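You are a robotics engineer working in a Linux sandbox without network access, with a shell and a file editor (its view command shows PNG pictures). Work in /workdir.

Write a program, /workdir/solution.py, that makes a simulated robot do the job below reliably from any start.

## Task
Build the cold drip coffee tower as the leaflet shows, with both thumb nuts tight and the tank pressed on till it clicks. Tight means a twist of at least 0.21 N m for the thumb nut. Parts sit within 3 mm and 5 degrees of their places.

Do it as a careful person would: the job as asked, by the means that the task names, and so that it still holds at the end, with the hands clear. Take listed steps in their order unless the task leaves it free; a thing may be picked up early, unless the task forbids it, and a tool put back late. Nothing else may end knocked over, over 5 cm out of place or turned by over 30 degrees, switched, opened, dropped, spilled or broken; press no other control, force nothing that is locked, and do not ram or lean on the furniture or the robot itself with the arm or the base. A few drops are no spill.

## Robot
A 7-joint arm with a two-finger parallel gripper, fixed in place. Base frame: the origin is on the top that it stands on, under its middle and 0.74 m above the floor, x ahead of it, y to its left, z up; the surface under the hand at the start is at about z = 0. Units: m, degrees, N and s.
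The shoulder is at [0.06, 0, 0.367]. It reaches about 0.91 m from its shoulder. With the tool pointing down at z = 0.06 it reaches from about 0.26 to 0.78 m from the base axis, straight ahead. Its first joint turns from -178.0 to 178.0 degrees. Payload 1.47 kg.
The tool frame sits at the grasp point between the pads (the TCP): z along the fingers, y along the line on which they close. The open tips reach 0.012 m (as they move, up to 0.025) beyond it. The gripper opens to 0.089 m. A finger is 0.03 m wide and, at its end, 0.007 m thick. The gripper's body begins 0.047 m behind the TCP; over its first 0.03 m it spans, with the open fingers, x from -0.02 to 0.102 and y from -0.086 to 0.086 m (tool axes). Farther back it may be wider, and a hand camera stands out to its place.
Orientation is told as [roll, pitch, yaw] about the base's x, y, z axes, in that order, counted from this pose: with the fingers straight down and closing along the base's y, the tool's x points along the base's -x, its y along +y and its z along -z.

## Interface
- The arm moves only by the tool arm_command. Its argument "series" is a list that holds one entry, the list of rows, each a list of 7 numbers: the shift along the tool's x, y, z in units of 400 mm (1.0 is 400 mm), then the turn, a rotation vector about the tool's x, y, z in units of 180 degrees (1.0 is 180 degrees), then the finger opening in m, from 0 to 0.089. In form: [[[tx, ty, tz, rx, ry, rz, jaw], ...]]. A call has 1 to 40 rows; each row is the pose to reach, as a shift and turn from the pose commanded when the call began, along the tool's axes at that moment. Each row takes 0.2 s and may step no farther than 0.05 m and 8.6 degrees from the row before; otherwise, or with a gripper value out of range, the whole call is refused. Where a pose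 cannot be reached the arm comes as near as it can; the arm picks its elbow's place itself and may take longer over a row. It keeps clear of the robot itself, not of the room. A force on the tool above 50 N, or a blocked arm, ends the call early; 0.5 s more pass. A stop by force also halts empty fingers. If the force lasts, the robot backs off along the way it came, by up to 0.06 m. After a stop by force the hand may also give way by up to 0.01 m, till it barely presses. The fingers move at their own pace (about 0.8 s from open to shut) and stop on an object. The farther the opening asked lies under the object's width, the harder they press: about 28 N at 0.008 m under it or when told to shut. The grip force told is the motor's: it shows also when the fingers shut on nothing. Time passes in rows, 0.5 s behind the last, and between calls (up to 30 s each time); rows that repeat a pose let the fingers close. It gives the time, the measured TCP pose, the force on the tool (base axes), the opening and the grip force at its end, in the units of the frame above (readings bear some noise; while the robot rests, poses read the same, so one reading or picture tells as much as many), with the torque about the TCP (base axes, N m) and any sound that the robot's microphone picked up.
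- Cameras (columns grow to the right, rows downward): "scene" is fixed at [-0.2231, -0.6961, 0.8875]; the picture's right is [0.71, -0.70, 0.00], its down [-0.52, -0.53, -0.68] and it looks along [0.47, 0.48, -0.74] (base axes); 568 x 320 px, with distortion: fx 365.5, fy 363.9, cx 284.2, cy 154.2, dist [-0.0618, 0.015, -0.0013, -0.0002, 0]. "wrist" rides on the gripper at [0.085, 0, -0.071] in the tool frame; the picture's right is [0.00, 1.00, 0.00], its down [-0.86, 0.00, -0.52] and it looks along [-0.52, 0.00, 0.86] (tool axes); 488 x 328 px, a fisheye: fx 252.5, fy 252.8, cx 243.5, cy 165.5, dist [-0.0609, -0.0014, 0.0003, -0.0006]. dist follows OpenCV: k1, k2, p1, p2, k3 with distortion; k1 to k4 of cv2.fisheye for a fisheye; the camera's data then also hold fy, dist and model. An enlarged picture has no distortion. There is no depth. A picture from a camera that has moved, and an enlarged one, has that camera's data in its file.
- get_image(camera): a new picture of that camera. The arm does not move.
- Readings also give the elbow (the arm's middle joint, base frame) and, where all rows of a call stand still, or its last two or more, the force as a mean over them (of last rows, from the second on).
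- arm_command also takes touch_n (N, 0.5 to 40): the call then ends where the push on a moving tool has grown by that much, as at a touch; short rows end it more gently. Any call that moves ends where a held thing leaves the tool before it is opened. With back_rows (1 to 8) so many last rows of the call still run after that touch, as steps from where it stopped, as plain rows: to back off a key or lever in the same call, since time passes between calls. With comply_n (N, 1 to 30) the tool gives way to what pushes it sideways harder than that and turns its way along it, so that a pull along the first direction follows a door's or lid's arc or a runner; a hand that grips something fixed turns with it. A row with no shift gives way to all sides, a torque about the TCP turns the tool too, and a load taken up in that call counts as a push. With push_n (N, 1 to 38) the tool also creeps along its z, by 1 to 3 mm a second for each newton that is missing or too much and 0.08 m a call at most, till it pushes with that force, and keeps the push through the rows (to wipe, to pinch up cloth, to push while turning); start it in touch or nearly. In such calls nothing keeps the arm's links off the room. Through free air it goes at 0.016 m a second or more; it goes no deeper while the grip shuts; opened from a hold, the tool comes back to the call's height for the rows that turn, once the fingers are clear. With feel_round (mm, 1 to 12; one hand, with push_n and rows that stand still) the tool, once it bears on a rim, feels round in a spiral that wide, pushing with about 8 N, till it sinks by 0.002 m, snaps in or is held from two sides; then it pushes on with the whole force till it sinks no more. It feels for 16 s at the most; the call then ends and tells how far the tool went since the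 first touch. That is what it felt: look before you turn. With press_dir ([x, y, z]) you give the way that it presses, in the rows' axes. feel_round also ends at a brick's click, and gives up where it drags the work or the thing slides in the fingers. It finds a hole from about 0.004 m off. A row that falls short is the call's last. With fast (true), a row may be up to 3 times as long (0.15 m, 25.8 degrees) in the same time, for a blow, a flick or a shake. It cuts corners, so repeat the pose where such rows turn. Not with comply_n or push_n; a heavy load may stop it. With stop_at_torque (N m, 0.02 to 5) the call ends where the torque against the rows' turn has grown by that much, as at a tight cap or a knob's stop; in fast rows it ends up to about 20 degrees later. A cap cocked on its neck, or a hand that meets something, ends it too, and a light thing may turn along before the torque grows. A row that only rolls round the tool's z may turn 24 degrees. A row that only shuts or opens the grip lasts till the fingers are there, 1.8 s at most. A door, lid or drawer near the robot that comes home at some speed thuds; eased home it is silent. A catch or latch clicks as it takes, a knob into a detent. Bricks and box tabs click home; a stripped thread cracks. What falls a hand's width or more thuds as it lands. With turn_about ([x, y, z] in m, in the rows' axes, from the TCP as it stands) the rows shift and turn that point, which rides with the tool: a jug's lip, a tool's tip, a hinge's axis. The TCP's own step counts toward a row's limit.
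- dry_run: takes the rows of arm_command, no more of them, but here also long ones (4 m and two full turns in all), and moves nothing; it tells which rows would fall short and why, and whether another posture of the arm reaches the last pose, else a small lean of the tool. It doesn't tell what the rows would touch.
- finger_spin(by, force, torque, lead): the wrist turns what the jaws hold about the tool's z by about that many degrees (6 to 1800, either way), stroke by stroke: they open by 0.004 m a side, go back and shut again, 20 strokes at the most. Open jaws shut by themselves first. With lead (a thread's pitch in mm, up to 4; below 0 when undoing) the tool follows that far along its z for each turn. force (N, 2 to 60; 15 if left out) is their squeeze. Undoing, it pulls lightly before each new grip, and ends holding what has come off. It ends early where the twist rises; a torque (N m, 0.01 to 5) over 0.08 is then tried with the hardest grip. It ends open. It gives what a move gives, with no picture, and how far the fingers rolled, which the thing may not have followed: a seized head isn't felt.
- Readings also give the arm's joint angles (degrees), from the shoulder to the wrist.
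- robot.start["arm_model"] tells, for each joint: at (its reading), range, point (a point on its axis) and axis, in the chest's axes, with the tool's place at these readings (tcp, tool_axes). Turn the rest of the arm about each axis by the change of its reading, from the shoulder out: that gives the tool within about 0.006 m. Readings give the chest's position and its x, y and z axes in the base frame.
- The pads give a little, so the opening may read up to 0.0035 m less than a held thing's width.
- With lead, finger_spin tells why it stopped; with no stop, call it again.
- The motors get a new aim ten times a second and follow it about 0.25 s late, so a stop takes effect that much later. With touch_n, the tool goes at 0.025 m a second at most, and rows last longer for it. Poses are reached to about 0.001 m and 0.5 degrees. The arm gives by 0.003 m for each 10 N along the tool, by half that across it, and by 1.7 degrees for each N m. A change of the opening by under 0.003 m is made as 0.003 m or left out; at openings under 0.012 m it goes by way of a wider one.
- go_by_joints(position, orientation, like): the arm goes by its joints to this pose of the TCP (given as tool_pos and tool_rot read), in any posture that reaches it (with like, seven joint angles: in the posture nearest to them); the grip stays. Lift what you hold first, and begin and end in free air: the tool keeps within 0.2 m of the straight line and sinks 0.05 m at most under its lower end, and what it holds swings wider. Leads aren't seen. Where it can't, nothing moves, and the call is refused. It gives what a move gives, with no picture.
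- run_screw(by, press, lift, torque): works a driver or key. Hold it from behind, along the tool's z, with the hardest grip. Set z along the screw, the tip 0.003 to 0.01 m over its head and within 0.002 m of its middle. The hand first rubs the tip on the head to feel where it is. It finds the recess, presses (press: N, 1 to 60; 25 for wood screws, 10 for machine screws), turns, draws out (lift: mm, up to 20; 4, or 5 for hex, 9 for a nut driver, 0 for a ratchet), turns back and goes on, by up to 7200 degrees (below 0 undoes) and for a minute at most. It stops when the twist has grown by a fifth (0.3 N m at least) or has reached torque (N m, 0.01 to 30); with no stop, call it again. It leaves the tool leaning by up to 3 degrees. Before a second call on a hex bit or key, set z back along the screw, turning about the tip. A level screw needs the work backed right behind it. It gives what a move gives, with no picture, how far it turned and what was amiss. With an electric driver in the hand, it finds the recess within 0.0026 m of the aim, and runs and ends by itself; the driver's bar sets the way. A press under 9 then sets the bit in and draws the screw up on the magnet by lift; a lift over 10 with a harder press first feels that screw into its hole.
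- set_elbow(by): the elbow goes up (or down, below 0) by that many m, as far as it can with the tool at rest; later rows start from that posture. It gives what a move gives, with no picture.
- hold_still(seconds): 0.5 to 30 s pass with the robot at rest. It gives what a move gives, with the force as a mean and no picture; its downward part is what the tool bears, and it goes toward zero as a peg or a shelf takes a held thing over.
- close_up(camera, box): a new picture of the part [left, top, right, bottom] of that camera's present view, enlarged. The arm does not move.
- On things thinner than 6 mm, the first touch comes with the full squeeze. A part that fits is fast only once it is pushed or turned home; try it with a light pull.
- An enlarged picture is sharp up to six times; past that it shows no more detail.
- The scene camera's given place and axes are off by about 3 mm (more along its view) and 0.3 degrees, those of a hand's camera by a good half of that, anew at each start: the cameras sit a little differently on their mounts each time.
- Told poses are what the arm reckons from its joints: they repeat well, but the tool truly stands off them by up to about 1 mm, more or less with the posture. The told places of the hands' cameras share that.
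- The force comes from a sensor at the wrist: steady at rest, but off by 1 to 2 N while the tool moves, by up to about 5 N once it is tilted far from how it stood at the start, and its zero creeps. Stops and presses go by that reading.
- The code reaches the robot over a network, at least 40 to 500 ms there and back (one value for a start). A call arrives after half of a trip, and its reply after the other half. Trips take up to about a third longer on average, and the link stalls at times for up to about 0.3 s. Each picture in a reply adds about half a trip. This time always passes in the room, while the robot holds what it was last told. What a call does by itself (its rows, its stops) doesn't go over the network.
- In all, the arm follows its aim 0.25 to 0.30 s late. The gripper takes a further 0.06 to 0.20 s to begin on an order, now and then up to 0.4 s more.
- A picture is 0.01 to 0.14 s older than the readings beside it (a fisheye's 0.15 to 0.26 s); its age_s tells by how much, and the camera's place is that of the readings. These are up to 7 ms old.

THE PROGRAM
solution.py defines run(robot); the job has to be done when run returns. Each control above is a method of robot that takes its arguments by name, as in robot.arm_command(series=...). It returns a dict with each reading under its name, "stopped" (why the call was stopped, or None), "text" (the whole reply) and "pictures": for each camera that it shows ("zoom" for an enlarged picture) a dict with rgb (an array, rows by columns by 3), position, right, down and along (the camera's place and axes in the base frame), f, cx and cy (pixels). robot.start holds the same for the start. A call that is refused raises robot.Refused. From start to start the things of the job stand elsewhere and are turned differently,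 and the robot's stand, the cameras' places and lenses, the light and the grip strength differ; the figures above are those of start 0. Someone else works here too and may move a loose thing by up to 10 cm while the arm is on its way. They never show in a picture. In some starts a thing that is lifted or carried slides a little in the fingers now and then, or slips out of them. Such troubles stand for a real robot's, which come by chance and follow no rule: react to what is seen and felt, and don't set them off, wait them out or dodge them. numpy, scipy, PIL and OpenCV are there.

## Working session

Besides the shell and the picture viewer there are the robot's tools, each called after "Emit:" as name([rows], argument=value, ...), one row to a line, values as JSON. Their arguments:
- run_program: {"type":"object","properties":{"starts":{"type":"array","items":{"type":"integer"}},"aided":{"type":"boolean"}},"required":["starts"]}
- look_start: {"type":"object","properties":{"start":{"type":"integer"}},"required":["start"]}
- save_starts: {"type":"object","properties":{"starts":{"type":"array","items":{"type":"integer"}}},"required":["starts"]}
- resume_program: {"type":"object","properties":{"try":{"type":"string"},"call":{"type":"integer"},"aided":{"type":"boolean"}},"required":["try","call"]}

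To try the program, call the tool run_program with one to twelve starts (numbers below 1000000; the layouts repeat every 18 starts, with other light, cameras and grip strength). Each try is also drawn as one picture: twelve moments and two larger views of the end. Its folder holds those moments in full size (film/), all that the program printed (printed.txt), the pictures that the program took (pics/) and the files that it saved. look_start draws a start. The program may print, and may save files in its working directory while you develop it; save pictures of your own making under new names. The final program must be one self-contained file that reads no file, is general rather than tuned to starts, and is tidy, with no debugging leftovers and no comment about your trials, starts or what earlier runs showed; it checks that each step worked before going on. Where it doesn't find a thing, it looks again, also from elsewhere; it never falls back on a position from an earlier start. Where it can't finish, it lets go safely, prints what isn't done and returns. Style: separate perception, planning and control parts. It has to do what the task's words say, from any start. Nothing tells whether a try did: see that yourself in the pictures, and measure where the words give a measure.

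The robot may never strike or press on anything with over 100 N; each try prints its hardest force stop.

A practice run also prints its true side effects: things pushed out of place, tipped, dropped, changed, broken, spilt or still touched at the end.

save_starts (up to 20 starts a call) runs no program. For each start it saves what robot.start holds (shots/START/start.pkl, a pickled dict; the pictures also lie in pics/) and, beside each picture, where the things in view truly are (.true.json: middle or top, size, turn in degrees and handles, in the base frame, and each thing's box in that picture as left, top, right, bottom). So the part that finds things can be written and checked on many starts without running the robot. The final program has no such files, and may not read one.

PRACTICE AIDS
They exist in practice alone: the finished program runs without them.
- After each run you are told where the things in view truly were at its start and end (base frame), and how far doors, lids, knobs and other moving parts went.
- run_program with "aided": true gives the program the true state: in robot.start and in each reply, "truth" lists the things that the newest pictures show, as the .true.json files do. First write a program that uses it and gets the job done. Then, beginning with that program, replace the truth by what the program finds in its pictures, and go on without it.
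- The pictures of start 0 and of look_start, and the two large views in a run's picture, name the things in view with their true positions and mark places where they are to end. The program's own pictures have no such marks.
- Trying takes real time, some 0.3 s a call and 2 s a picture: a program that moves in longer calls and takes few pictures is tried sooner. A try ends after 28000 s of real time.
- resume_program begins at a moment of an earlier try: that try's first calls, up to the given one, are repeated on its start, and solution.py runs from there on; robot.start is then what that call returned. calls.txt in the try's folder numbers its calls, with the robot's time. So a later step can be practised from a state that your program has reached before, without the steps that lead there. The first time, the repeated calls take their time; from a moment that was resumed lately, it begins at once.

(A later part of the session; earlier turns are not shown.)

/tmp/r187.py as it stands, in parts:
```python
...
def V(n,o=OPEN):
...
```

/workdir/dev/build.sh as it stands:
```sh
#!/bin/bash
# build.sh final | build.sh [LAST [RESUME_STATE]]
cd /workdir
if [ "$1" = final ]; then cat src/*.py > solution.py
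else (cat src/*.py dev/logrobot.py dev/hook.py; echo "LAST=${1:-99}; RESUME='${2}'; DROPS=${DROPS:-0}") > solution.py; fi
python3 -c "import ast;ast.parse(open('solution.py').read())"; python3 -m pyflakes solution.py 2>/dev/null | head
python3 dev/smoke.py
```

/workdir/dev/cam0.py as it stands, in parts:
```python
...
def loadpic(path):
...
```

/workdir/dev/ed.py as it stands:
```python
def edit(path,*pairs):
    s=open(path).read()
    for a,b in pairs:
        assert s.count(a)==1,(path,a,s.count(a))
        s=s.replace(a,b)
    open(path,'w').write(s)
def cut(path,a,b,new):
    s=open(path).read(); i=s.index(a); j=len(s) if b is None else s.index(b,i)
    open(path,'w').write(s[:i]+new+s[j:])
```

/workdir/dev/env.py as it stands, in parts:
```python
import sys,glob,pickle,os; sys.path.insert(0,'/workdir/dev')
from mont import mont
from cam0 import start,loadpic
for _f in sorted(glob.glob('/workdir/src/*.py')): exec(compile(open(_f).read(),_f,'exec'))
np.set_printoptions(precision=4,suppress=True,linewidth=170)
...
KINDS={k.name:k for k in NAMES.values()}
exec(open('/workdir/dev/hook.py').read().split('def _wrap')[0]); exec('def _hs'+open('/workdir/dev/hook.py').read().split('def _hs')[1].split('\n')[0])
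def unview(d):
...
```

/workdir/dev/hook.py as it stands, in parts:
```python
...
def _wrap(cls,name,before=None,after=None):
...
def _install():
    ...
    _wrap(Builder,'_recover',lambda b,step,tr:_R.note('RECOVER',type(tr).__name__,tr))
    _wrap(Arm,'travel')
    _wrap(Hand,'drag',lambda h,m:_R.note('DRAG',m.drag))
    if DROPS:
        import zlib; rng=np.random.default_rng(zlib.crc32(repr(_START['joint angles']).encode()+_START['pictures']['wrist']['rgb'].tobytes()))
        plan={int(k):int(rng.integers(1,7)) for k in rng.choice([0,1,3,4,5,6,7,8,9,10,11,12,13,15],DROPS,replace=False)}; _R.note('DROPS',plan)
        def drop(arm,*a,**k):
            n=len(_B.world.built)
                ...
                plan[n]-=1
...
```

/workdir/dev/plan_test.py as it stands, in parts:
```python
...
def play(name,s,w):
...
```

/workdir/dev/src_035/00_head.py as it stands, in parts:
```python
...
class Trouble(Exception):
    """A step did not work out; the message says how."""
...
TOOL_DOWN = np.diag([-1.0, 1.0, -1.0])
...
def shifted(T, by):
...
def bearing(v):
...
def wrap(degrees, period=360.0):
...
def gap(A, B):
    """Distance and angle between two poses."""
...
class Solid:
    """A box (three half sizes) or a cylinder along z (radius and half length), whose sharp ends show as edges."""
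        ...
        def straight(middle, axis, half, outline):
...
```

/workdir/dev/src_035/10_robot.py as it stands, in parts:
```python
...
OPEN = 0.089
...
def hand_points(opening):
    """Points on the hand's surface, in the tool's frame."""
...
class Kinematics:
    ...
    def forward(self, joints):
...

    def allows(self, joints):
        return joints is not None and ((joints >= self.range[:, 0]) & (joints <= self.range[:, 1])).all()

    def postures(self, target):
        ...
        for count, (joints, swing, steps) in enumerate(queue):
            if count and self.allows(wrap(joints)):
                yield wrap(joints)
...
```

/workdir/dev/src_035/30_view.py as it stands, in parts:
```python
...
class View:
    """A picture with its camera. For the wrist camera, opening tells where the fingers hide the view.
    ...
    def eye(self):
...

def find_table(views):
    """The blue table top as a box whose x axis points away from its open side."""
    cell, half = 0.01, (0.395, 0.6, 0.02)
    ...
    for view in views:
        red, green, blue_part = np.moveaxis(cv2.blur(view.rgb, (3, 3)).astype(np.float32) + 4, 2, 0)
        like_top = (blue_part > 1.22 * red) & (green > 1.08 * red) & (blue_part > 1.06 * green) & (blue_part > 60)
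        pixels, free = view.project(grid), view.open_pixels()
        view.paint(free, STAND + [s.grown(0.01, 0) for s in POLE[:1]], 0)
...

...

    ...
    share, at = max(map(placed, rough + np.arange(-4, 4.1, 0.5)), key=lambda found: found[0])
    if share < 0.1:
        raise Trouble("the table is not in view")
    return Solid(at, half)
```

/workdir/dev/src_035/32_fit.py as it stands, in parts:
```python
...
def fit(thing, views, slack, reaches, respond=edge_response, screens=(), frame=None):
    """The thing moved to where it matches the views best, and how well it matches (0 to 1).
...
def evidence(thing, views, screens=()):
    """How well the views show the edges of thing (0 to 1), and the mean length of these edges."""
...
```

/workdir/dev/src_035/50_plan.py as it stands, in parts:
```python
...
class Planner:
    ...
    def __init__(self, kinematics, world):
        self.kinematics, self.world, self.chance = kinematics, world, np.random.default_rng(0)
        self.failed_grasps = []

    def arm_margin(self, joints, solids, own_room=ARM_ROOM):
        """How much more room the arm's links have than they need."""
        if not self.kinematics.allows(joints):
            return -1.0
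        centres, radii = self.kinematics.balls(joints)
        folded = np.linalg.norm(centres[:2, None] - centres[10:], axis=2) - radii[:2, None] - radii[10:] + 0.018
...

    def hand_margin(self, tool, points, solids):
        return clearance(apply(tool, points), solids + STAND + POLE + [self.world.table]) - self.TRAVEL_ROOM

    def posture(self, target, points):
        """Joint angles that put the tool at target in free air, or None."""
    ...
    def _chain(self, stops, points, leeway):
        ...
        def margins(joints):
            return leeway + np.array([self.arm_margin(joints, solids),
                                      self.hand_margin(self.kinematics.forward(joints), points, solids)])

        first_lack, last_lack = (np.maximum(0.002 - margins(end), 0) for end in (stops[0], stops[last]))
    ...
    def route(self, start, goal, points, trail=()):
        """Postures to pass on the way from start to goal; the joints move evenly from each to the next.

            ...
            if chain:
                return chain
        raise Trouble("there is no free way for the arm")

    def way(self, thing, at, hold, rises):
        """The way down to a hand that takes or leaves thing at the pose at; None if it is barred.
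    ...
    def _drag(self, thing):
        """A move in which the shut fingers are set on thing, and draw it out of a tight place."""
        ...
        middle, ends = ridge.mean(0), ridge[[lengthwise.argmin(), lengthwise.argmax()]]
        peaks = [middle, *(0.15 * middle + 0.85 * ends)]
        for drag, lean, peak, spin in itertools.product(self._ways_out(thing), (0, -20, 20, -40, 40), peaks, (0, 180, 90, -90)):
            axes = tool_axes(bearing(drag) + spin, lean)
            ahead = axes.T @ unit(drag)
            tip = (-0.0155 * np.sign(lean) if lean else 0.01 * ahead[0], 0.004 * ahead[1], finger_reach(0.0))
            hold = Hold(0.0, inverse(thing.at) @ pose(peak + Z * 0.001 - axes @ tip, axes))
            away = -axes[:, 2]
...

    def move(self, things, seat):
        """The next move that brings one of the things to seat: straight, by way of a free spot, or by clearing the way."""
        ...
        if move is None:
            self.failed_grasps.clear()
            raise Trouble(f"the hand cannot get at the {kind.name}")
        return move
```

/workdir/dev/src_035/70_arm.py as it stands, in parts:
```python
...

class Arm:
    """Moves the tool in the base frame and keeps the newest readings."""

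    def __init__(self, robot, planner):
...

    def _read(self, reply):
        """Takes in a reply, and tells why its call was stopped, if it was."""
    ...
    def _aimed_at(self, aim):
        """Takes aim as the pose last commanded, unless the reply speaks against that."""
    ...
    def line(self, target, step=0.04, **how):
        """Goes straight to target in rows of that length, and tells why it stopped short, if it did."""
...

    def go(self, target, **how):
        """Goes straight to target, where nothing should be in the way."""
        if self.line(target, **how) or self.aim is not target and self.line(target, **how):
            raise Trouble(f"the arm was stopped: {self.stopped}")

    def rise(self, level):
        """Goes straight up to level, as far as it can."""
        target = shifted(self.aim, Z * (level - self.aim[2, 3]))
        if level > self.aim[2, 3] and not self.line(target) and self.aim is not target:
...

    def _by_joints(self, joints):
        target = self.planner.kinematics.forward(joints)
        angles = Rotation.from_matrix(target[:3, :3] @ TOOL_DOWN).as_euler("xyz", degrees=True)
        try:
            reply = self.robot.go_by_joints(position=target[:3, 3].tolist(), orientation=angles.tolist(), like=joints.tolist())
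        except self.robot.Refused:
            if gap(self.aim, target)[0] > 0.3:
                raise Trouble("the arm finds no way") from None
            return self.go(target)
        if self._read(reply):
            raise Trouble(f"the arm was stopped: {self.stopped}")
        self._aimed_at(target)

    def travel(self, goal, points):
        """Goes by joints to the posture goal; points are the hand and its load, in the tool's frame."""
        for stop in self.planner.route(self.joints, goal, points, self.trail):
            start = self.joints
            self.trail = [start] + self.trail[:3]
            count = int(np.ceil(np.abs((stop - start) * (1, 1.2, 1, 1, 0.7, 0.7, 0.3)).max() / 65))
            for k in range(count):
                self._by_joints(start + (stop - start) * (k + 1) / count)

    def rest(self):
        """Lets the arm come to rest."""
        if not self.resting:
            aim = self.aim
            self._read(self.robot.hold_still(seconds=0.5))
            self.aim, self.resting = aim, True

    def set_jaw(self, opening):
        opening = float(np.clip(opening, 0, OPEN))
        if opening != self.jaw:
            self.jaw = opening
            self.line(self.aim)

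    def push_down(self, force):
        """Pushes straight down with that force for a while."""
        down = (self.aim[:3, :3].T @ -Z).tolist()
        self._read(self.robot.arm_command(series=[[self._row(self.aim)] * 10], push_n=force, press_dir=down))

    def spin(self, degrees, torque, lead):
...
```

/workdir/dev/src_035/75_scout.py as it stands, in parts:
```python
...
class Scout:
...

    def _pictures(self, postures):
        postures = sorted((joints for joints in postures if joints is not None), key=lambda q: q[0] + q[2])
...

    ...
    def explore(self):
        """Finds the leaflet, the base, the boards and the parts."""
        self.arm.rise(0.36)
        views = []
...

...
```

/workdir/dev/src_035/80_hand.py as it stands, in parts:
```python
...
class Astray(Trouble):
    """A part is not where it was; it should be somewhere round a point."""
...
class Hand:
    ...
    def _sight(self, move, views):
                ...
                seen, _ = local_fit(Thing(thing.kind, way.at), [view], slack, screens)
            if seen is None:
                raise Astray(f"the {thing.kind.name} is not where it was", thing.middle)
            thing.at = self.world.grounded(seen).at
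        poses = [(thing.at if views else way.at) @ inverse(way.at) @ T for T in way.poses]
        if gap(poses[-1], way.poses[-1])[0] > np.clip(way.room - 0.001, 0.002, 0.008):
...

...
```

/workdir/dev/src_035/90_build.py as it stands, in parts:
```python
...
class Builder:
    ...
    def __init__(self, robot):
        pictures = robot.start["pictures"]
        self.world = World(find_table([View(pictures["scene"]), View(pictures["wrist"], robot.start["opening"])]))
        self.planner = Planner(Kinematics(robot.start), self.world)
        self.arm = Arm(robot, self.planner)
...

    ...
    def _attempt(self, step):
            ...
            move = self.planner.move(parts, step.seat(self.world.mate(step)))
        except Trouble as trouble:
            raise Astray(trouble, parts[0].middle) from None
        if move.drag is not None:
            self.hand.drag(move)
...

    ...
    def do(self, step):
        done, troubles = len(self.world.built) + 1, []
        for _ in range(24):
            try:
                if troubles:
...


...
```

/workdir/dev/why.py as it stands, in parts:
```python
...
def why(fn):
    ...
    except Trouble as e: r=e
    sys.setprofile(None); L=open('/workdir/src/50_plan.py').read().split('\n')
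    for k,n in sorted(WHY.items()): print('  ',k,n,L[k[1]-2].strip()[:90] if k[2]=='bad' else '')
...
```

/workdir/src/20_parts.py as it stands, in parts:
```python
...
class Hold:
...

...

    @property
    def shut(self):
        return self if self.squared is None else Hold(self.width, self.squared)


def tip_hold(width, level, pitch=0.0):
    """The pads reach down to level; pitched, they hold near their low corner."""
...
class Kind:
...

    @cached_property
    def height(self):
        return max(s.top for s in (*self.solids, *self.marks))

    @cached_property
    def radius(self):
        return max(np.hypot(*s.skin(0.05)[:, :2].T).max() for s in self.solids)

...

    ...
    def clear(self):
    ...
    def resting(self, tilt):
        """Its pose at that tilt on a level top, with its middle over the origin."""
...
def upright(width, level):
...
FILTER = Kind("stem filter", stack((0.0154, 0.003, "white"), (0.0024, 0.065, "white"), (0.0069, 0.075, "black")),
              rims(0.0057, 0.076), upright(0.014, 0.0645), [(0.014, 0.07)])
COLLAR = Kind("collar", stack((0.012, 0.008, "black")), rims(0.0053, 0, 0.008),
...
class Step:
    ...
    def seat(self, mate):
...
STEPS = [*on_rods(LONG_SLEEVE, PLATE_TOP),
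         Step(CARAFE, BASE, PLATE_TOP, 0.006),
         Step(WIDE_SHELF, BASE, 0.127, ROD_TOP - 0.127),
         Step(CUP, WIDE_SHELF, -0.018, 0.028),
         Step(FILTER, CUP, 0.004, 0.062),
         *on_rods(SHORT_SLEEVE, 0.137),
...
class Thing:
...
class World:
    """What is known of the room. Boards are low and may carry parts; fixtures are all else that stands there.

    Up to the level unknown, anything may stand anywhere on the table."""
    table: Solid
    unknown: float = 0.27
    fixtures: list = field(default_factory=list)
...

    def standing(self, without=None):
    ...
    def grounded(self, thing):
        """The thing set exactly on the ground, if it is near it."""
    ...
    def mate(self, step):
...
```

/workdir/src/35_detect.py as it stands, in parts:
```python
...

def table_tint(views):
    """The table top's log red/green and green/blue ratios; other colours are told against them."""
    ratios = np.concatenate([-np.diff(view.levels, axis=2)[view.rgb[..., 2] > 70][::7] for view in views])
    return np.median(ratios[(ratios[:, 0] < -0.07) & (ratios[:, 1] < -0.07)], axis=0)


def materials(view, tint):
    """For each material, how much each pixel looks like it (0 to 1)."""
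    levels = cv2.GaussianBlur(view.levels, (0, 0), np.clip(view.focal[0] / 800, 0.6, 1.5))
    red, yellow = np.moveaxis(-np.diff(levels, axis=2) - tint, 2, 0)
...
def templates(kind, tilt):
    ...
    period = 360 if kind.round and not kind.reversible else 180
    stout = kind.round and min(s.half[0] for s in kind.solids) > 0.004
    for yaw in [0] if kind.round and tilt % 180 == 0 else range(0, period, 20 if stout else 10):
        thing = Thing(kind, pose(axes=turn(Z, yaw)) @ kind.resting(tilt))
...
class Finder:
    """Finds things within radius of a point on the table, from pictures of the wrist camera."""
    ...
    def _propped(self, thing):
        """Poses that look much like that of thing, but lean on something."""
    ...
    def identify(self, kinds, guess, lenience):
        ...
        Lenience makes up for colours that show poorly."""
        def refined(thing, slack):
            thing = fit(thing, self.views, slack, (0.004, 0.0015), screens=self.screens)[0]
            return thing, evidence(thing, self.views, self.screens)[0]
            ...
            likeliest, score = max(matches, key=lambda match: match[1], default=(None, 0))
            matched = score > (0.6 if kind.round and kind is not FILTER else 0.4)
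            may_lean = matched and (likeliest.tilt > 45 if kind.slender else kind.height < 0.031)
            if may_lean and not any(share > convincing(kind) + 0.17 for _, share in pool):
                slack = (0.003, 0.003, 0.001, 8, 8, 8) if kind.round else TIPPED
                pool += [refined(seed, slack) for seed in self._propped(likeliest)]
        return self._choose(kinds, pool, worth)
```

```bash
cd /workdir; cat > /tmp/e.py <<'E'
import sys; sys.path.insert(0,'/workdir/dev')
from ed import edit,cut
S='/workdir/src/'
edit(S+'35_detect.py',
('''        def refined(thing, slack):
            thing = fit(thing, self.views, slack, (0.004, 0.0015), screens=self.screens)[0]''',
'''        def refined(thing, slack, first=()):
            thing = fit(thing, self.views, slack, (*first, 0.004, 0.0015), screens=self.screens)[0]'''),
('''                pool += [refined(seed, slack) for seed in self._propped(likeliest)]''',
 '''                pool += [refined(seed, slack, first) for seed in self._propped(likeliest) for first in ((), (0.005, 0.004))]'''),
('''            matched = score > (0.6 if kind.round and kind is not FILTER else 0.4)
            may_lean = matched and (likeliest.tilt > 45 if kind.slender else kind.height < 0.031)
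''','''            matched = score > (0.6 if kind.stout else 0.4)
            may_lean = matched and (likeliest.tilt > 45 if kind.slender else kind.height < 0.031)
'''),
('''    stout = kind.round and min(s.half[0] for s in kind.solids) > 0.004
''',''),('20 if stout else 10','20 if kind.stout else 10'))
cut(S+'35_detect.py','def table_tint','def materials','')
edit(S+'20_parts.py',('''    @property
    def slender(self):''','''    @property
    def stout(self):
        return self.round and min(s.half[0] for s in self.solids) > 0.004

    @property
    def slender(self):'''),
('upright(0.014, 0.0645), [(0.014, 0.07)])','upright(0.014, 0.0645), [(0.014, 0.07), (0.031, 0.0015)])'),
('''    table: Solid
''','''    table: Solid = None
'''))
edit(S+'30_view.py',
('''def find_table(views):
    """The blue table top as a box whose x axis points away from its open side."""''',
'''def table_tint(views):
    """The log red/green and green/blue ratios of the table top, the bluest large thing. Other colours are told against them."""
    ratios = np.concatenate([view.ratios[view.rgb[..., 2] > 70][::7] for view in views] + [np.ones((1, 2))])
    warmth = ratios.sum(1)
    return np.median(ratios[warmth < np.percentile(warmth, 4) + 0.22], axis=0)


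def find_table(views):
    """The blue table top as a box whose x axis points away from its open side; None if it is not in view."""'''),
('''        red, green, blue_part = np.moveaxis(cv2.blur(view.rgb, (3, 3)).astype(np.float32) + 4, 2, 0)
        like_top = (blue_part > 1.22 * red) & (green > 1.08 * red) & (blue_part > 1.06 * green) & (blue_part > 60)
''','''        off = view.ratios - table_tint([view])
        like_top = (off.sum(2) < 0.17) & (off.max(2) < 0.12) & (view.rgb[..., 2] > 56)
'''),
('''    if share < 0.1:
        raise Trouble("the table is not in view")
    return Solid(at, half)''','''    return Solid(at, half) if share > 0.1 else None'''),
('''    @cached_property
    def grain(self):''','''    @cached_property
    def ratios(self):
        """Log red/green and green/blue."""
        return -np.diff(cv2.blur(self.levels, (3, 3)), axis=2)

    @cached_property
    def grain(self):'''))
E
python3 /tmp/e.py; cat > /tmp/a.py <<'E'
exec(open('/workdir/dev/env.py').read())
new_find,new_tint=find_table,table_tint
old={}; 
for f in sorted(glob.glob('/workdir/dev/src_035/*.py')): exec(compile(open(f).read(),f,'exec'),old)
seen=set(); worst=[]
for d in sorted(glob.glob('/workdir/runs/*_start*'))+sorted(glob.glob('/workdir/shots/*')):
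    n=int(d.split('start')[-1].split('/')[-1])
    if n in seen or not os.path.exists(d+'/pics/000_scene.png'): continue
    seen.add(n)
    if int(sys.argv[1])!=len(seen)%2: continue
    ps=[loadpic(d+'/pics/000_'+c) for c in ('scene','wrist')]
    a=new_find([View(ps[0]),View(ps[1],0.089)])
    try: b=old['find_table']([old['View'](ps[0]),old['View'](ps[1],0.089)])
    except Exception as e: b=None
    if a is None or b is None: print(n,'new',a and a.at[:3,3],a and bearing(a.at[:3,0]),'old',b and b.at[:3,3]); continue
    g=gap(a.at,b.at); worst.append((round(g[0],3),round(g[1],1),n))
print(sorted(worst)[-8:],len(worst)); print(sorted(worst,key=lambda x:x[1])[-5:])
E
export OMP_NUM_THREADS=1 OPENBLAS_NUM_THREADS=1; python3 /tmp/a.py 0 & python3 /tmp/a.py 1; wait
```

```text
[(np.float64(0.01), np.float64(0.0), 180), (np.float64(0.01), np.float64(0.0), 184), (np.float64(0.01), np.float64(0.0), 900003), (np.float64(0.01), np.float64(0.0), 900007), (np.float64(0.01), np.float64(0.5), 14), (np.float64(0.011), np.float64(1.0), 53), (np.float64(0.011), np.float64(1.0), 140), (np.float64(0.014), np.float64(0.0), 188)] 70
[(np.float64(0.011), np.float64(1.0), 53), (np.float64(0.011), np.float64(1.0), 140), (np.float64(0.005), np.float64(1.0), 146), (np.float64(0.008), np.float64(1.0), 190), (np.float64(0.003), np.float64(1.5), 132)]
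191 new [ 0.2263 -0.198  -0.02  ] -45.00000000000002 old None
[(np.float64(0.01), np.float64(0.0), 111), (np.float64(0.01), np.float64(0.0), 900006), (np.float64(0.01), np.float64(0.5), 62), (np.float64(0.01), np.float64(0.5), 101), (np.float64(0.011), np.float64(0.5), 115), (np.float64(0.014), np.float64(0.0), 67), (np.float64(0.014), np.float64(0.0), 141), (np.float64(0.014), np.float64(0.0), 163)] 68
[(np.float64(0.003), np.float64(0.5), 187), (np.float64(0.003), np.float64(0.5), 189), (np.float64(0.003), np.float64(0.5), 11), (np.float64(0.007), np.float64(0.5), 900002), (np.float64(0.005), np.float64(1.0), 173)]
```

```bash
cd /workdir; cat > /tmp/e.py <<'E'
import sys; sys.path.insert(0,'/workdir/dev')
from ed import edit,cut
S='/workdir/src/'
edit(S+'10_robot.py',
('''    def allows(self, joints):
        return joints is not None and ((joints >= self.range[:, 0]) & (joints <= self.range[:, 1])).all()
''','''    def play(self, joints):
        """How far the joints are from the ends of their ranges."""
        return min((joints - self.range[:, 0]).min(), (self.range[:, 1] - joints).min())
'''),
('if count and self.allows(wrap(joints)):','if count and self.play(wrap(joints)) >= 0:'))
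edit(S+'50_plan.py',
('''        self.failed_grasps = []

    def arm_margin(self, joints, solids, own_room=ARM_ROOM):
        """How much more room the arm's links have than they need."""
        if not self.kinematics.allows(joints):
            return -1.0
''','''        self.failed_grasps, self.refused = [], deque(maxlen=12)

    def joint_margin(self, joints):
        """How far the joints are from their limits, and from the postures round those that the robot has refused."""
        return min([self.kinematics.play(joints)] + [np.abs(joints - other)[:6].max() - 18 for other in self.refused])

    def link_margin(self, joints, solids, own_room=ARM_ROOM):
        """How much more room the arm's links have than they need."""
'''),
('''    def hand_margin(self''','''    def arm_margin(self, joints, solids, own_room=ARM_ROOM):
        """The same, but below zero for joint angles that are ruled out."""
        return -1.0 if joints is None or self.joint_margin(joints) < 0 else self.link_margin(joints, solids, own_room)

    def hand_margin(self'''),
('''            return leeway + np.array([self.arm_margin(joints, solids),
                                      self.hand_margin(self.kinematics.forward(joints), points, solids)])
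''','''            hand = self.hand_margin(self.kinematics.forward(joints), points, solids)
            return np.append(leeway + (self.link_margin(joints, solids), hand), 0.001 * self.joint_margin(joints))
'''),
('''        peaks = [middle, *(0.15 * middle + 0.85 * ends)]
''','''        peaks = [middle, *(0.15 * middle + 0.85 * ends)]
        for skin in (solid.skin(0.004) for solid in thing.solids):
            peak = skin[skin[:, 2].argmax()]
            if np.linalg.norm(peak - peaks, axis=1).min() > 0.03:
                peaks.append(peak)
'''))
cut(S+'70_arm.py','    def go(self','    def rise','''    def go(self, target, **how):
        """Goes straight to target, where nothing should be in the way."""
        if self.line(target, **how) or self.aim is not target and self.line(target, **how):
            raise Trouble(f"the arm was stopped: {self.stopped}")
        if np.any(np.greater(gap(self.at, target), (0.008, 5))):
            raise Trouble("the arm fell short of a pose")

''')
cut(S+'70_arm.py','    def _by_joints','    def rest','''    def _by_joints(self, joints):
        """Goes to a posture near by, and tells whether the robot found a way there."""
        target = self.planner.kinematics.forward(joints)
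        angles = Rotation.from_matrix(target[:3, :3] @ TOOL_DOWN).as_euler("xyz", degrees=True)
        try:
            reply = self.robot.go_by_joints(position=target[:3, 3].tolist(), orientation=angles.tolist(), like=joints.tolist())
        except self.robot.Refused:
            return False
        if self._read(reply):
            raise Trouble(f"the arm was stopped: {self.stopped}")
        self._aimed_at(target)
        return True

    def _swing(self, goal, stride):
        """Moves the joints evenly to goal, by stride degrees at a time. A refused stride is tried in short ones."""
        start = self.joints
        count = int(np.ceil(np.abs((goal - start) * (1, 1.2, 1, 1, 0.7, 0.7, 0.3)).max() / stride))
        for stop in np.linspace(start, goal, count + 1)[1:]:
            if self._by_joints(stop):
                continue
            if stride < self.STRIDE:
                self.planner.refused.append(stop)
                raise NoWay("the arm finds no way")
            self._swing(stop, self.STRIDE / 3)

    def travel(self, goal, points):
        """Goes by joints to the posture goal; points are the hand and its load, in the tool's frame.

        Where the robot refuses a way, others are tried."""
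        for _ in range(4):
            with suppress(NoWay):
                for stop in self.planner.route(self.joints, goal, points, self.trail):
                    self.trail = [self.joints] + self.trail[:3]
                    self._swing(stop, self.STRIDE)
                return
            if self.planner.joint_margin(goal) < 0:
                break
        raise NoWay("the arm finds no way")

''')
edit(S+'70_arm.py',('''class Arm:
    """Moves the tool in the base frame and keeps the newest readings."""
''','''class NoWay(Trouble):
    """The robot refuses to go to a posture."""


class Arm:
    """Moves the tool in the base frame and keeps the newest readings."""
    STRIDE = 65
'''))
edit(S+'80_hand.py',
('''            if seen is None:
                raise Astray(f"the {thing.kind.name} is not where it was", thing.middle)
            thing.at = self.world.grounded(seen).at
''','''            if seen is None and (move.drag is None or len(views) == 1):
                raise Astray(f"the {thing.kind.name} is not where it was", thing.middle)
            thing.at = self.world.grounded(seen or thing).at
'''))
edit(S+'75_scout.py',
('''    def _pictures(self, postures):''','''    def _find_table(self):
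        """Finds the table in the first pictures, or else in new ones from higher up."""
        robot = self.arm.robot
        pictures = robot.start["pictures"]
        for _ in range(3):
            self.world.table = find_table([View(pictures["scene"]), View(pictures["wrist"], self.arm.opening)])
            if self.world.table is not None:
                return
            self.arm.rise(self.arm.aim[2, 3] + 0.06)
            self.arm.rest()
            pictures = {name: robot.get_image(camera=name)["pictures"][name] for name in ("scene", "wrist")}
        raise Trouble("the table is not in view")

    def _pictures(self, postures):'''),
('''        """Finds the leaflet, the base, the boards and the parts."""
''','''        """Finds the table, the leaflet, the base, the boards and the parts."""
        self._find_table()
'''))
edit(S+'90_build.py',
('''        pictures = robot.start["pictures"]
        self.world = World(find_table([View(pictures["scene"]), View(pictures["wrist"], robot.start["opening"])]))
''','''        self.world = World()
'''))
E
python3 /tmp/e.py; sed -n 1,30p src/00_head.py; grep -n "allows" -r src dev/*.py; cat dev/plan_test.py; cat dev/smoke.py
```

```text
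"""Builds the cold drip coffee tower with a 7-joint arm and a wrist camera.

The file has five parts: geometry, the parts' models, perception, planning and control.
The job itself, in the leaflet's order, stands at the end. Units are m, N and degrees.
"""
from contextlib import suppress
from copy import copy
from dataclasses import dataclass, field, replace
from functools import cached_property, lru_cache, partial
import heapq
import itertools

import cv2
import numpy as np
from scipy import ndimage
from scipy.optimize import least_squares
from scipy.spatial import ConvexHull
from scipy.spatial.transform import Rotation


class Trouble(Exception):
    """A step did not work out; the message says how."""


# ======================================================================================
# Geometry: poses are 4 x 4 matrices
# ======================================================================================

X, Y, Z = np.eye(3)
TOOL_DOWN = np.diag([-1.0, 1.0, -1.0])
dev/final_035.py:324:    def allows(self, joints):
dev/final_035.py:337:            if count and self.allows(wrap(joints)):
dev/final_035.py:1361:        if not self.kinematics.allows(joints):
exec(open('/workdir/dev/env.py').read())
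import json,time,re
def world_of(i):
    s=start(i); P=s['pictures']; table=find_table([View(P['scene']),View(P['wrist'],OPEN)]); seen={}
    for cam in ['scene','wrist']:
        for th in json.load(open(f'shots/{i}/pics/000_{cam}.true.json'))['things']: seen[(th['name'],tuple(th['centre']))]=th
    for f in sorted(glob.glob('runs/*/survey.pkl')):
        if int(f.split('start')[1].split('/')[0])%18==i:
            for th in pickle.load(open(f,'rb'))['truth']:
                if th['name'] in ('leaflet','parts board') or not any(k[0]==th['name'] and np.linalg.norm(np.subtract(k[1],th['centre']))<0.01 for k in seen): seen[(th['name'],tuple(th['centre']))]=th
    w=true_world(table,seen.values()); w.unknown=0.09; return s,w
def play(name,s,w):
    pl=Planner(Kinematics(s),w); q=np.array(s['joint angles']); out=[]; t0=time.time()
    for step in STEPS[len(w.built):]:
        kind=step.kind; seat=step.seat(w.mate(step))
        try:
            for n in range(4):
                c=[t for t in w.loose if t.kind is kind]
                if not c: break
                m=pl.move(c,seat); th=m.thing; k=_hs(m)
                r1=pl.route(q,m.pick.joints,hand_points(m.pick.jaw)[::3]); w.loose.remove(th)
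                place=pl.place(th,seat,m.hold.shut,TOWER_TOP) if m.spot is None else pl.place(th,m.spot,m.hold.shut,SPOT_TOP)
                r2=pl.route(m.pick.joints,place.joints,load_points(th.kind,m.hold.shut)); q=place.joints
                out.append('%s%s h%s %.0f/%.0f'%(th.kind.name[:7],'' if m.spot is None else '*',k,m.pick.room*1000,place.room*1000))
                if m.spot is None: break
                w.loose.append(Thing(th.kind,m.spot))
        except Trouble as e: out.append('!!! %s: %s'%(kind.name,e))
        w.built.append(Thing(kind,seat))
    print(name,'%.0fs'%(time.time()-t0),' | '.join(x for x in out if os.environ.get('ALL') or '*' in x or '!!!' in x or not ' h0' in x or re.search(r' h\d+ [0-5]/|/[0-4]$',x)),flush=True)
def one(a):
    if a.isdigit(): play(a,*world_of(int(a)))
    else: d=pickle.load(open(a,'rb')); play(a,d['start'],_unworld(d['world']))
if __name__=='__main__':
    from multiprocessing import Pool
    with Pool(2) as p: p.map(one,sys.argv[1:],1)
# runs solution.py with a fake robot up to its first call
import sys,os,pickle,runpy,glob,tempfile
class R:
    class Refused(Exception): pass
    start=pickle.load(open(sorted(glob.glob('/workdir/shots/*/start.pkl'))[0],'rb'))
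    def __getattr__(s,n):
        def f(**k): print('smoke ok: first call',n); os._exit(0)
        return f
os.chdir(tempfile.mkdtemp()); sys.stdout.reconfigure(line_buffering=True); runpy.run_path('/workdir/solution.py')['run'](R())
```

```bash
cd /workdir; cat > /tmp/e.py <<'E'
import sys; sys.path.insert(0,'/workdir/dev')
from ed import edit,cut
S='/workdir/src/'
edit(S+'50_plan.py',
('''        self.failed_grasps, self.refused = [], deque(maxlen=12)
''','''        self.failed_grasps, self.refused = [], []

    def forget(self):
        """Allows again what has failed before."""
        self.failed_grasps, self.refused = [], []
'''),
('''                return chain
        raise Trouble''','''                return chain
        self.forget()
        raise Trouble'''),
('''            self.failed_grasps.clear()
''',''))
edit(S+'70_arm.py',
('''        Where the robot refuses a way, others are tried."""''','''        Where the robot refuses a way, others are tried. A short last stretch may be gone straight."""'''),
('''                break
        raise NoWay("the arm finds no way")
''','''                break
        target = self.planner.kinematics.forward(goal)
        if np.any(np.greater(gap(self.aim, target), (0.15, 25))):
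            raise NoWay("the arm finds no way")
        self.go(target)
'''))
edit(S+'90_build.py',
('''        except Trouble as trouble:
            raise Astray(trouble''','''        except Trouble as trouble:
            self.planner.forget()
            raise Astray(trouble'''),
('''        done, troubles = len(self.world.built) + 1, []
        for _ in range(24):''','''        done, troubles = len(self.world.built) + 1, []
        self.planner.forget()
        for _ in range(30):'''))
E
python3 /tmp/e.py; cat > /tmp/a.py <<'E'
exec(open('/tmp/r187.py').read())
import time
for a in (593,763):
    v=V(a); 
    sight=v.at[:3,:3]@np.r_[(v.size/2-v.centre)/v.focal,1]; mid=v.eye+sight*(0.02-v.eye[2])/sight[2]
    g=Thing(FILTER,shifted(FILTER.resting(97),mid*(1,1,0)))
    for le in (0,0.2):
        fs=Finder(w,[v],mid,0.035).identify([FILTER],g,le)
        print(a,[(_s(t),evidence(t,[v],w.standing())) for t in fs])
    t=w.grounded(fs[0]); w.loose.append(t); t0=time.time()
    try:
        m=p.move([t],STEPS[5].seat(w.mate(STEPS[5]))); print('  move',_hs(m),m.drag,m.spot is not None and _s(Thing(FILTER,m.spot)))
        print('  drag',p._drag(t))
    except Trouble as e: print(e)
    print(time.time()-t0)
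    w.loose.remove(t)
# escape from postures out of range
goal=np.array([35.8,20.4,0,140,-3,10,2.])
for q in ([50,60,0,53,-130,107,-46],[50,60,0,33,-50,107,-170],[30,50,20,60,140,150,175.]):
    t0=time.time()
    try: print(p.kinematics.forward(q)[:3,3],len(p.route(np.array(q,float),goal,hand_points(0.03)[::3])),time.time()-t0)
    except Trouble as e: print(q,e)
E
export OMP_NUM_THREADS=1 OPENBLAS_NUM_THREADS=1; python3 /tmp/a.py
```

```text
[-0.2223 -0.2161] [-0.0006  0.0004 -0.0014] base [411.5, -116.7, 121.3] t0.0 y24.4 base [414.6, -117.7, 121.5] t0.0 y24.9
593 [('stem filter [362.2, -63.5, 21.0] t77.2 y-46.9', (np.float64(0.8099891720117216), np.float64(0.33623333333333333)))]
593 [('stem filter [362.2, -63.5, 21.0] t77.2 y-46.9', (np.float64(0.8099891720117216), np.float64(0.33623333333333333)))]
  move F0/0 [-0.0541  0.0444  0.    ] False
  drag Move(thing=Thing(kind=Kind(name='stem filter', solids=[Solid(at=array([[1.    , 0.    , 0.    , 0.    ],
       [0.    , 1.    , 0.    , 0.    ],
       [0.    , 0.    , 1.    , 0.0015],
       [0.    , 0.    , 0.    , 1.    ]]), half=(0.0154, 0.0015), material='white', sharp=(-1, 1)), Solid(at=array([[1.   , 0.   , 0.   , 0.   ],
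       [0.   , 1.   , 0.   , 0.   ],
       [0.   , 0.   , 1.   , 0.034],
       [0.   , 0.   , 0.   , 1.   ]]), half=(0.0024, 0.031), material='white', sharp=(-1, 1)), Solid(at=array([[1.  , 0.  , 0.  , 0.  ],
       [0.  , 1.  , 0.  , 0.  ],
       [0.  , 0.  , 1.  , 0.07],
       [0.  , 0.  , 0.  , 1.  ]]), half=(0.0069, 0.0049999999999999975), material='black', sharp=(-1, 1))], marks=[Solid(at=array([[1.   , 0.   , 0.   , 0.   ],
       [0.   , 1.   , 0.   , 0.   ],
       [0.   , 0.   , 1.   , 0.076],
       [0.   , 0.   , 0.   , 1.   ]]), half=(0.0057, 0.0), material='rim', sharp=(-1, 1))], fitting=[Hold(width=0.014, tool=array([[-1.    ,  0.    ,  0.    ,  0.    ],
       [ 0.    ,  1.    ,  0.    ,  0.    ],
       [ 0.    ,  0.    , -1.    ,  0.0891],
       [ 0.    ,  0.    ,  0.    ,  1.    ]]), squared=None), Hold(width=0.014, tool=array([[-0.9781,  0.    ,  0.2079, -0.001 ],
       [ 0.    ,  1.    ,  0.    ,  0.    ],
       [-0.2079,  0.    , -0.9781,  0.0918],
       [ 0.    ,  0.    ,  0.    ,  1.    ]]), squared=None), Hold(width=0.014, tool=array([[-0.9781,  0.    , -0.2079,  0.001 ],
       [ 0.    ,  1.    ,  0.    ,  0.    ],
       [ 0.2079,  0.    , -0.9781,  0.0918],
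       [ 0.    ,  0.    ,  0.    ,  1.    ]]), squared=None), Hold(width=0.014, tool=array([[-0.9272,  0.    ,  0.3746, -0.0027],
       [ 0.    ,  1.    ,  0.    ,  0.    ],
       [-0.3746,  0.    , -0.9272,  0.0932],
       [ 0.    ,  0.    ,  0.    ,  1.    ]]), squared=None), Hold(width=0.014, tool=array([[-0.9272,  0.    , -0.3746,  0.0027],
       [ 0.    ,  1.    ,  0.    ,  0.    ],
       [ 0.3746,  0.    , -0.9272,  0.0932],
       [ 0.    ,  0.    ,  0.    ,  1.    ]]), squared=None)], waists=[(0.014, 0.07), (0.031, 0.0015)], fetching=(), round=True, reversible=False, rolls=False, deck=0.0), at=array([[ 0.1422,  0.7316,  0.6667,  0.3369],
       [-0.1699,  0.6816, -0.7117, -0.0365],
       [-0.9752, -0.012 ,  0.2212,  0.015 ],
       [ 0.    ,  0.    ,  0.    ,  1.    ]])), hold=Hold(width=0.0, tool=array([[-0.2177, -0.0411,  0.9752, -0.0375],
       [-0.1332,  0.991 ,  0.012 ,  0.001 ],
       [-0.9669, -0.1273, -0.2212,  0.0182],
       [ 0.    ,  0.    ,  0.    ,  1.    ]]), squared=None), pick=Way(joints=array([  -8.493 ,  -19.0235,    0.    ,  164.6152,    0.0029,   34.4084, -149.1335]), poses=[array([[-0.7731,  0.6343, -0.    ,  0.3444],
       [ 0.6343,  0.7731,  0.    , -0.0423],
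       [ 0.    , -0.    , -1.    ,  0.1756],
       [ 0.    ,  0.    ,  0.    ,  1.    ]]), array([[-0.7731,  0.6343, -0.    ,  0.3444],
       [ 0.6343,  0.7731,  0.    , -0.0423],
       [ 0.    , -0.    , -1.    ,  0.0956],
       [ 0.    ,  0.    ,  0.    ,  1.    ]]), array([[-0.7731,  0.6343, -0.    ,  0.3444],
       [ 0.6343,  0.7731,  0.    , -0.0423],
       [ 0.    , -0.    , -1.    ,  0.0736],
       [ 0.    ,  0.    ,  0.    ,  1.    ]]), array([[-0.7731,  0.6343, -0.    ,  0.3444],
       [ 0.6343,  0.7731,  0.    , -0.0423],
       [ 0.    , -0.    , -1.    ,  0.0556],
       [ 0.    ,  0.    ,  0.    ,  1.    ]])], at=array([[ 0.1422,  0.7316,  0.6667,  0.3369],
       [-0.1699,  0.6816, -0.7117, -0.0365],
       [-0.9752, -0.012 ,  0.2212,  0.015 ],
       [ 0.    ,  0.    ,  0.    ,  1.    ]]), jaw=0.018, room=np.float64(0.013085575557649306)), spot=None, drag=array([-0.0541,  0.0444,  0.    ]))
8.075340986251831
763 [('stem filter [362.5, -62.1, 21.0] t77.4 y-47.2', (np.float64(0.8181892450450223), np.float64(0.3773)))]
763 [('stem filter [362.5, -62.1, 21.0] t77.4 y-47.2', (np.float64(0.8181892450450223), np.float64(0.3773)))]
  move F0/0 [-0.0539  0.0447  0.    ] False
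  drag Move(thing=Thing(kind=Kind(name='stem filter', solids=[Solid(at=array([[1.    , 0.    , 0.    , 0.    ],
       [0.    , 1.    , 0.    , 0.    ],
       [0.    , 0.    , 1.    , 0.0015],
       [0.    , 0.    , 0.    , 1.    ]]), half=(0.0154, 0.0015), material='white', sharp=(-1, 1)), Solid(at=array([[1.   , 0.   , 0.   , 0.   ],
       [0.   , 1.   , 0.   , 0.   ],
       [0.   , 0.   , 1.   , 0.034],
       [0.   , 0.   , 0.   , 1.   ]]), half=(0.0024, 0.031), material='white', sharp=(-1, 1)), Solid(at=array([[1.  , 0.  , 0.  , 0.  ],
       [0.  , 1.  , 0.  , 0.  ],
       [0.  , 0.  , 1.  , 0.07],
       [0.  , 0.  , 0.  , 1.  ]]), half=(0.0069, 0.0049999999999999975), material='black', sharp=(-1, 1))], marks=[Solid(at=array([[1.   , 0.   , 0.   , 0.   ],
       [0.   , 1.   , 0.   , 0.   ],
       [0.   , 0.   , 1.   , 0.076],
       [0.   , 0.   , 0.   , 1.   ]]), half=(0.0057, 0.0), material='rim', sharp=(-1, 1))], fitting=[Hold(width=0.014, tool=array([[-1.    ,  0.    ,  0.    ,  0.    ],
       [ 0.    ,  1.    ,  0.    ,  0.    ],
       [ 0.    ,  0.    , -1.    ,  0.0891],
       [ 0.    ,  0.    ,  0.    ,  1.    ]]), squared=None), Hold(width=0.014, tool=array([[-0.9781,  0.    ,  0.2079, -0.001 ],
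       [ 0.    ,  1.    ,  0.    ,  0.    ],
       [-0.2079,  0.    , -0.9781,  0.0918],
       [ 0.    ,  0.    ,  0.    ,  1.    ]]), squared=None), Hold(width=0.014, tool=array([[-0.9781,  0.    , -0.2079,  0.001 ],
       [ 0.    ,  1.    ,  0.    ,  0.    ],
       [ 0.2079,  0.    , -0.9781,  0.0918],
       [ 0.    ,  0.    ,  0.    ,  1.    ]]), squared=None), Hold(width=0.014, tool=array([[-0.9272,  0.    ,  0.3746, -0.0027],
       [ 0.    ,  1.    ,  0.    ,  0.    ],
       [-0.3746,  0.    , -0.9272,  0.0932],
       [ 0.    ,  0.    ,  0.    ,  1.    ]]), squared=None), Hold(width=0.014, tool=array([[-0.9272,  0.    , -0.3746,  0.0027],
       [ 0.    ,  1.    ,  0.    ,  0.    ],
       [ 0.3746,  0.    , -0.9272,  0.0932],
       [ 0.    ,  0.    ,  0.    ,  1.    ]]), squared=None)], waists=[(0.014, 0.07), (0.031, 0.0015)], fetching=(), round=True, reversible=False, rolls=False, deck=0.0), at=array([[ 0.1573,  0.7313,  0.6637,  0.3373],
       [-0.1506,  0.6819, -0.7157, -0.0349],
       [-0.976 ,  0.0126,  0.2174,  0.015 ],
       [ 0.    ,  0.    ,  0.    ,  1.    ]])), hold=Hold(width=0.0, tool=array([[-0.2172, -0.0155,  0.976 , -0.0375],
       [-0.1277,  0.9917, -0.0126,  0.0016],
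       [-0.9677, -0.1274, -0.2174,  0.0181],
       [ 0.    ,  0.    ,  0.    ,  1.    ]]), squared=None), pick=Way(joints=array([  -8.2503,  -19.0314,    0.    ,  164.6184,    0.0029,   34.4131, -148.6004]), poses=[array([[-0.7698,  0.6383,  0.    ,  0.3446],
       [ 0.6383,  0.7698, -0.    , -0.0411],
       [ 0.    , -0.    , -1.    ,  0.1756],
       [ 0.    ,  0.    ,  0.    ,  1.    ]]), array([[-0.7698,  0.6383,  0.    ,  0.3446],
       [ 0.6383,  0.7698, -0.    , -0.0411],
       [ 0.    , -0.    , -1.    ,  0.0956],
       [ 0.    ,  0.    ,  0.    ,  1.    ]]), array([[-0.7698,  0.6383,  0.    ,  0.3446],
       [ 0.6383,  0.7698, -0.    , -0.0411],
       [ 0.    , -0.    , -1.    ,  0.0736],
       [ 0.    ,  0.    ,  0.    ,  1.    ]]), array([[-0.7698,  0.6383,  0.    ,  0.3446],
       [ 0.6383,  0.7698, -0.    , -0.0411],
       [ 0.    , -0.    , -1.    ,  0.0556],
       [ 0.    ,  0.    ,  0.    ,  1.    ]])], at=array([[ 0.1573,  0.7313,  0.6637,  0.3373],
       [-0.1506,  0.6819, -0.7157, -0.0349],
       [-0.976 ,  0.0126,  0.2174,  0.015 ],
       [ 0.    ,  0.    ,  0.    ,  1.    ]]), jaw=0.018, room=np.float64(0.013794839469428702)), spot=None, drag=array([-0.0539,  0.0447,  0.    ]))
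8.223625659942627
[0.6558 0.4022 0.5581] 2 0.6033406257629395
[0.6088 0.3463 0.3615] 1 0.5999667644500732
[0.3874 0.3549 0.703 ] 2 0.4282546043395996
```

```bash
cd /workdir; export OMP_NUM_THREADS=1 OPENBLAS_NUM_THREADS=1; cat > /tmp/a.py <<'E'
exec(open('/workdir/dev/env.py').read())
old={}; 
for f in sorted(glob.glob('/workdir/dev/src_035/*.py')): exec(compile(open(f).read(),f,'exec'),old)
for d in sorted(glob.glob('/workdir/runs/03[25]_start*')+glob.glob('/workdir/runs/027_start*')+glob.glob('/workdir/runs/021_start*')):
    fs=sorted(glob.glob(d+'/pics/0[0-5]?_wrist.png'))[1:11]
    if len(fs)<5: continue
    ps=[loadpic(f[:-4]) for f in fs]
    a=table_tint([View(p,OPEN) for p in ps]); b=old['table_tint']([old['View'](p,OPEN) for p in ps])
    print(d[-8:],np.round(a,3),np.round(a-b,3),end=' | ')
for n in (11,191):
    P=start(n)['pictures']; t=find_table([View(P['scene']),View(P['wrist'],OPEN)]); print(t.at[:3,3],bearing(t.at[:3,0]))
E
python3 /tmp/a.py
```

```text
start100 [-0.133 -0.123] [0.    0.001] | start101 [-0.118 -0.109] [0.001 0.001] | start102 [-0.183 -0.198] [-0.  0.] | start104 [-0.169 -0.155] [0. 0.] | start106 [-0.203 -0.23 ] [-0.001 -0.001] | start107 [-0.183 -0.201] [0. 0.] | _start92 [-0.169 -0.183] [ 0. -0.] | _start94 [-0.157 -0.178] [-0.  0.] | _start95 [-0.131 -0.163] [0.    0.001] | _start96 [-0.144 -0.171] [0.    0.001] | _start98 [-0.208 -0.177] [-0. -0.] | _start99 [-0.179 -0.21 ] [0. 0.] | start144 [-0.164 -0.158] [-0.  0.] | start145 [-0.157 -0.134] [-0.     0.001] | start146 [-0.243 -0.231] [-0.002 -0.002] | start147 [-0.169 -0.156] [0.    0.001] | start148 [-0.205 -0.195] [-0. -0.] | start149 [-0.17  -0.177] [0. 0.] | start151 [-0.11  -0.137] [0.001 0.001] | start152 [-0.126 -0.185] [0.    0.001] | start153 [-0.117 -0.148] [0.001 0.001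] | start155 [-0.16  -0.171] [0. 0.] | start157 [-0.163 -0.169] [0. 0.] | start160 [-0.174 -0.208] [-0.001 -0.001] | start162 [-0.175 -0.151] [-0.  0.] | start163 [-0.13  -0.119] [0.    0.001] | start164 [-0.196 -0.173] [-0.  0.] | start165 [-0.222 -0.222] [-0.001 -0.001] | start168 [-0.205 -0.21 ] [-0. -0.] | start171 [-0.164 -0.163] [0.    0.001] | start172 [-0.189 -0.239] [-0.001 -0.001] | start173 [-0.257 -0.221] [-0.003 -0.003] | start174 [-0.172 -0.143] [0. 0.] | start176 [-0.151 -0.146] [0.001 0.001] | start177 [-0.169 -0.139] [0.    0.001] | start179 [-0.167 -0.138] [0.    0.001] | start180 [-0.219 -0.18 ] [-0. -0.] | start181 [-0.155 -0.158] [0.001 0.   ] | start182 [-0.154 -0.16 ] [-0.     0.001] | start183 [-0.123 -0.167] [0.001 0.001] | start184 [-0.192 -0.149] [0. 0.] | start185 [-0.179 -0.137] [0.    0.001] | start186 [-0.186 -0.157] [-0.  0.] | start187 [-0.222 -0.216] [-0.001 -0.001] | start188 [-0.194 -0.213] [-0.    -0.001] | start189 [-0.156 -0.144] [0.    0.001] | start190 [-0.16  -0.183] [0.    0.001] | [ 0.2192 -0.2051 -0.02  ] -45.00000000000002
[ 0.2263 -0.198  -0.02  ] -45.00000000000002
```

```bash
cd /workdir; for d in runs/0{17,23,24,30,31,32,34}_*; do [ -f $d/log.txt ] && echo -n "$(basename $d) $(grep -E '^[0-9]+ \[' $d/log.txt | tail -1 | cut -d' ' -f1,2) ; "; done; echo; export OMP_NUM_THREADS=1 OPENBLAS_NUM_THREADS=1; time python3 dev/plan_test.py $(ls runs/032_start*/state00.pkl runs/027_start{151,152,155,157,160}/state00.pkl runs/026_start{140,141}/state00.pkl) 2>&1 | cut -c1-200
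```

```text
017_start72 822 [2838] ; 017_start73 1188 [3230] ; 017_start74 417 [864] ; 017_start75 837 [2988] ; 017_start79 920 [2738] ; 017_start83 183 [464] ; 017_start85 1746 [4580] ; 017_start87 531 [977] ; 017_start88 12 [170] ; 017_start89 242 [635] ; 023_start108 1246 [4043] ; 023_start109 1081 [3400] ; 023_start110 829 [2189] ; 023_start111 517 [1481] ; 023_start113 1050 [3453] ; 023_start115 307 [1186] ; 023_start117 1050 [3439] ; 023_start119 1120 [3521] ; 023_start121 1233 [3793] ; 023_start122 1591 [3279] ; 023_start123 1136 [3745] ; 023_start124 1199 [3758] ; 024_start111 95 [164] ; 030_start153 562 [1203] ; 031_start146 378 [762] ; 032_start162 1096 [3493] ; 032_start163 852 [1700] ; 032_start164 1139 [3807] ; 032_start165 1172 [3690] ; 032_start168 1054 [3304] ; 032_start171 1039 [3860] ; 032_start172 1100 [3438] ; 032_start173 1054 [3550] ; 032_start174 2867 [4944] ; 032_start176 1168 [3752] ; 032_start177 1068 [3535] ; 032_start179 1036 [3793] ; 034_start163 119 [163] ; 
runs/026_start141/state00.pkl 41s wide-ho* hF16/8 9/60 | thumb n* hF30/15 10/60 | tank* hF56/47 32/60
runs/026_start140/state00.pkl 53s collar h3 15/8 | thumb n* hF30/15 22/60 | tank* hF56/47 60/60
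runs/027_start151/state00.pkl 41s carafe h5 22/9 | grounds h1 60/16 | stem fi h1 60/23 | collar h3 32/8 | tank* hF56/33 60/16
runs/027_start152/state00.pkl 53s wide-ho* hF16/8 36/60 | thumb n* hF30/15 27/56 | tank* hF56/47 35/60
runs/027_start155/state00.pkl 38s carafe h5 36/9 | grounds h1 30/16 | tank* hF56/47 60/44
runs/027_start157/state00.pkl 62s wide-ho* hF16/22 9/60 | thumb n* hF30/15 16/54 | tank* hF56/33 60/60
runs/027_start160/state00.pkl 56s carafe* h1 20/60 | short s* hF21/45 18/60 | collar h3 24/8 | thumb n* hF30/45 5/60 | tank* hF56/30 39/60
runs/032_start162/state00.pkl 39s wide-ho* hF16/15 11/60 | thumb n* hF30/21 6/48 | tank* hF56/47 60/60
runs/032_start163/state00.pkl 32s wide-ho* hF16/15 8/60 | collar h1 5/8 | tank* hF56/47 37/60 | lid h1 60/60
runs/032_start164/state00.pkl 30s short s* hF21/29 6/20 | tank* hF56/47 27/60
runs/032_start165/state00.pkl 31s wide-ho* hF16/30 6/60 | tank* hF56/47 22/60
runs/032_start168/state00.pkl 34s wide-ho* hF16/8 9/60 | stem fi h1 60/23 | tank* hF56/33 14/45
runs/032_start171/state00.pkl 36s short s h1 42/7 | collar h1 5/8 | tank* hF56/33 37/46
runs/032_start172/state00.pkl 40s collar h0 4/8 | thumb n* hF30/30 47/60 | tank* hF56/21 60/60 | lid* hF58/15 60/60
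runs/032_start173/state00.pkl 41s carafe h5 35/9 | grounds h1 24/16 | tank* hF56/47 60/33
runs/032_start174/state00.pkl 37s wide-ho* hF16/15 11/60 | collar h1 3/8 | tank* hF56/21 25/60 | lid h1 60/60
runs/032_start176/state00.pkl 53s collar h1 8/8 | thumb n* hF30/15 22/60 | tank* hF56/47 60/60
runs/032_start177/state00.pkl 29s wide-ho* hF16/8 9/60 | tank* hF56/47 34/60
runs/032_start179/state00.pkl 39s carafe h5 20/9 | grounds h1 46/16 | stem fi h1 60/16 | tank* hF56/33 60/60
real	6m48.275s
user	12m49.057s
sys	0m0.321s
```

```bash
cd /workdir; python3 - <<'E'
import sys; sys.path.insert(0,'/workdir/dev')
from ed import edit
edit('/workdir/dev/logrobot.py',("            s.n+=1\n","            s.n+=1\n            if _tm.time()-s.t0>3500: raise RuntimeError('wall time cap')\n"))
edit('/workdir/dev/hook.py',("rng.choice([0,1,3,4,5,6,7,8,9,10,11,12,13,15],DROPS,replace=False)}","[5,*rng.choice([0,1,3,4,6,7,8,9,10,11,12,13,15],DROPS-1,replace=False)]}"),
("    _wrap(Arm,'travel')\n","    _wrap(Arm,'travel'); _wrap(Arm,'_swing')\n"))
E
DROPS=3 dev/build.sh
```

```text
smoke ok: first call arm_command
```

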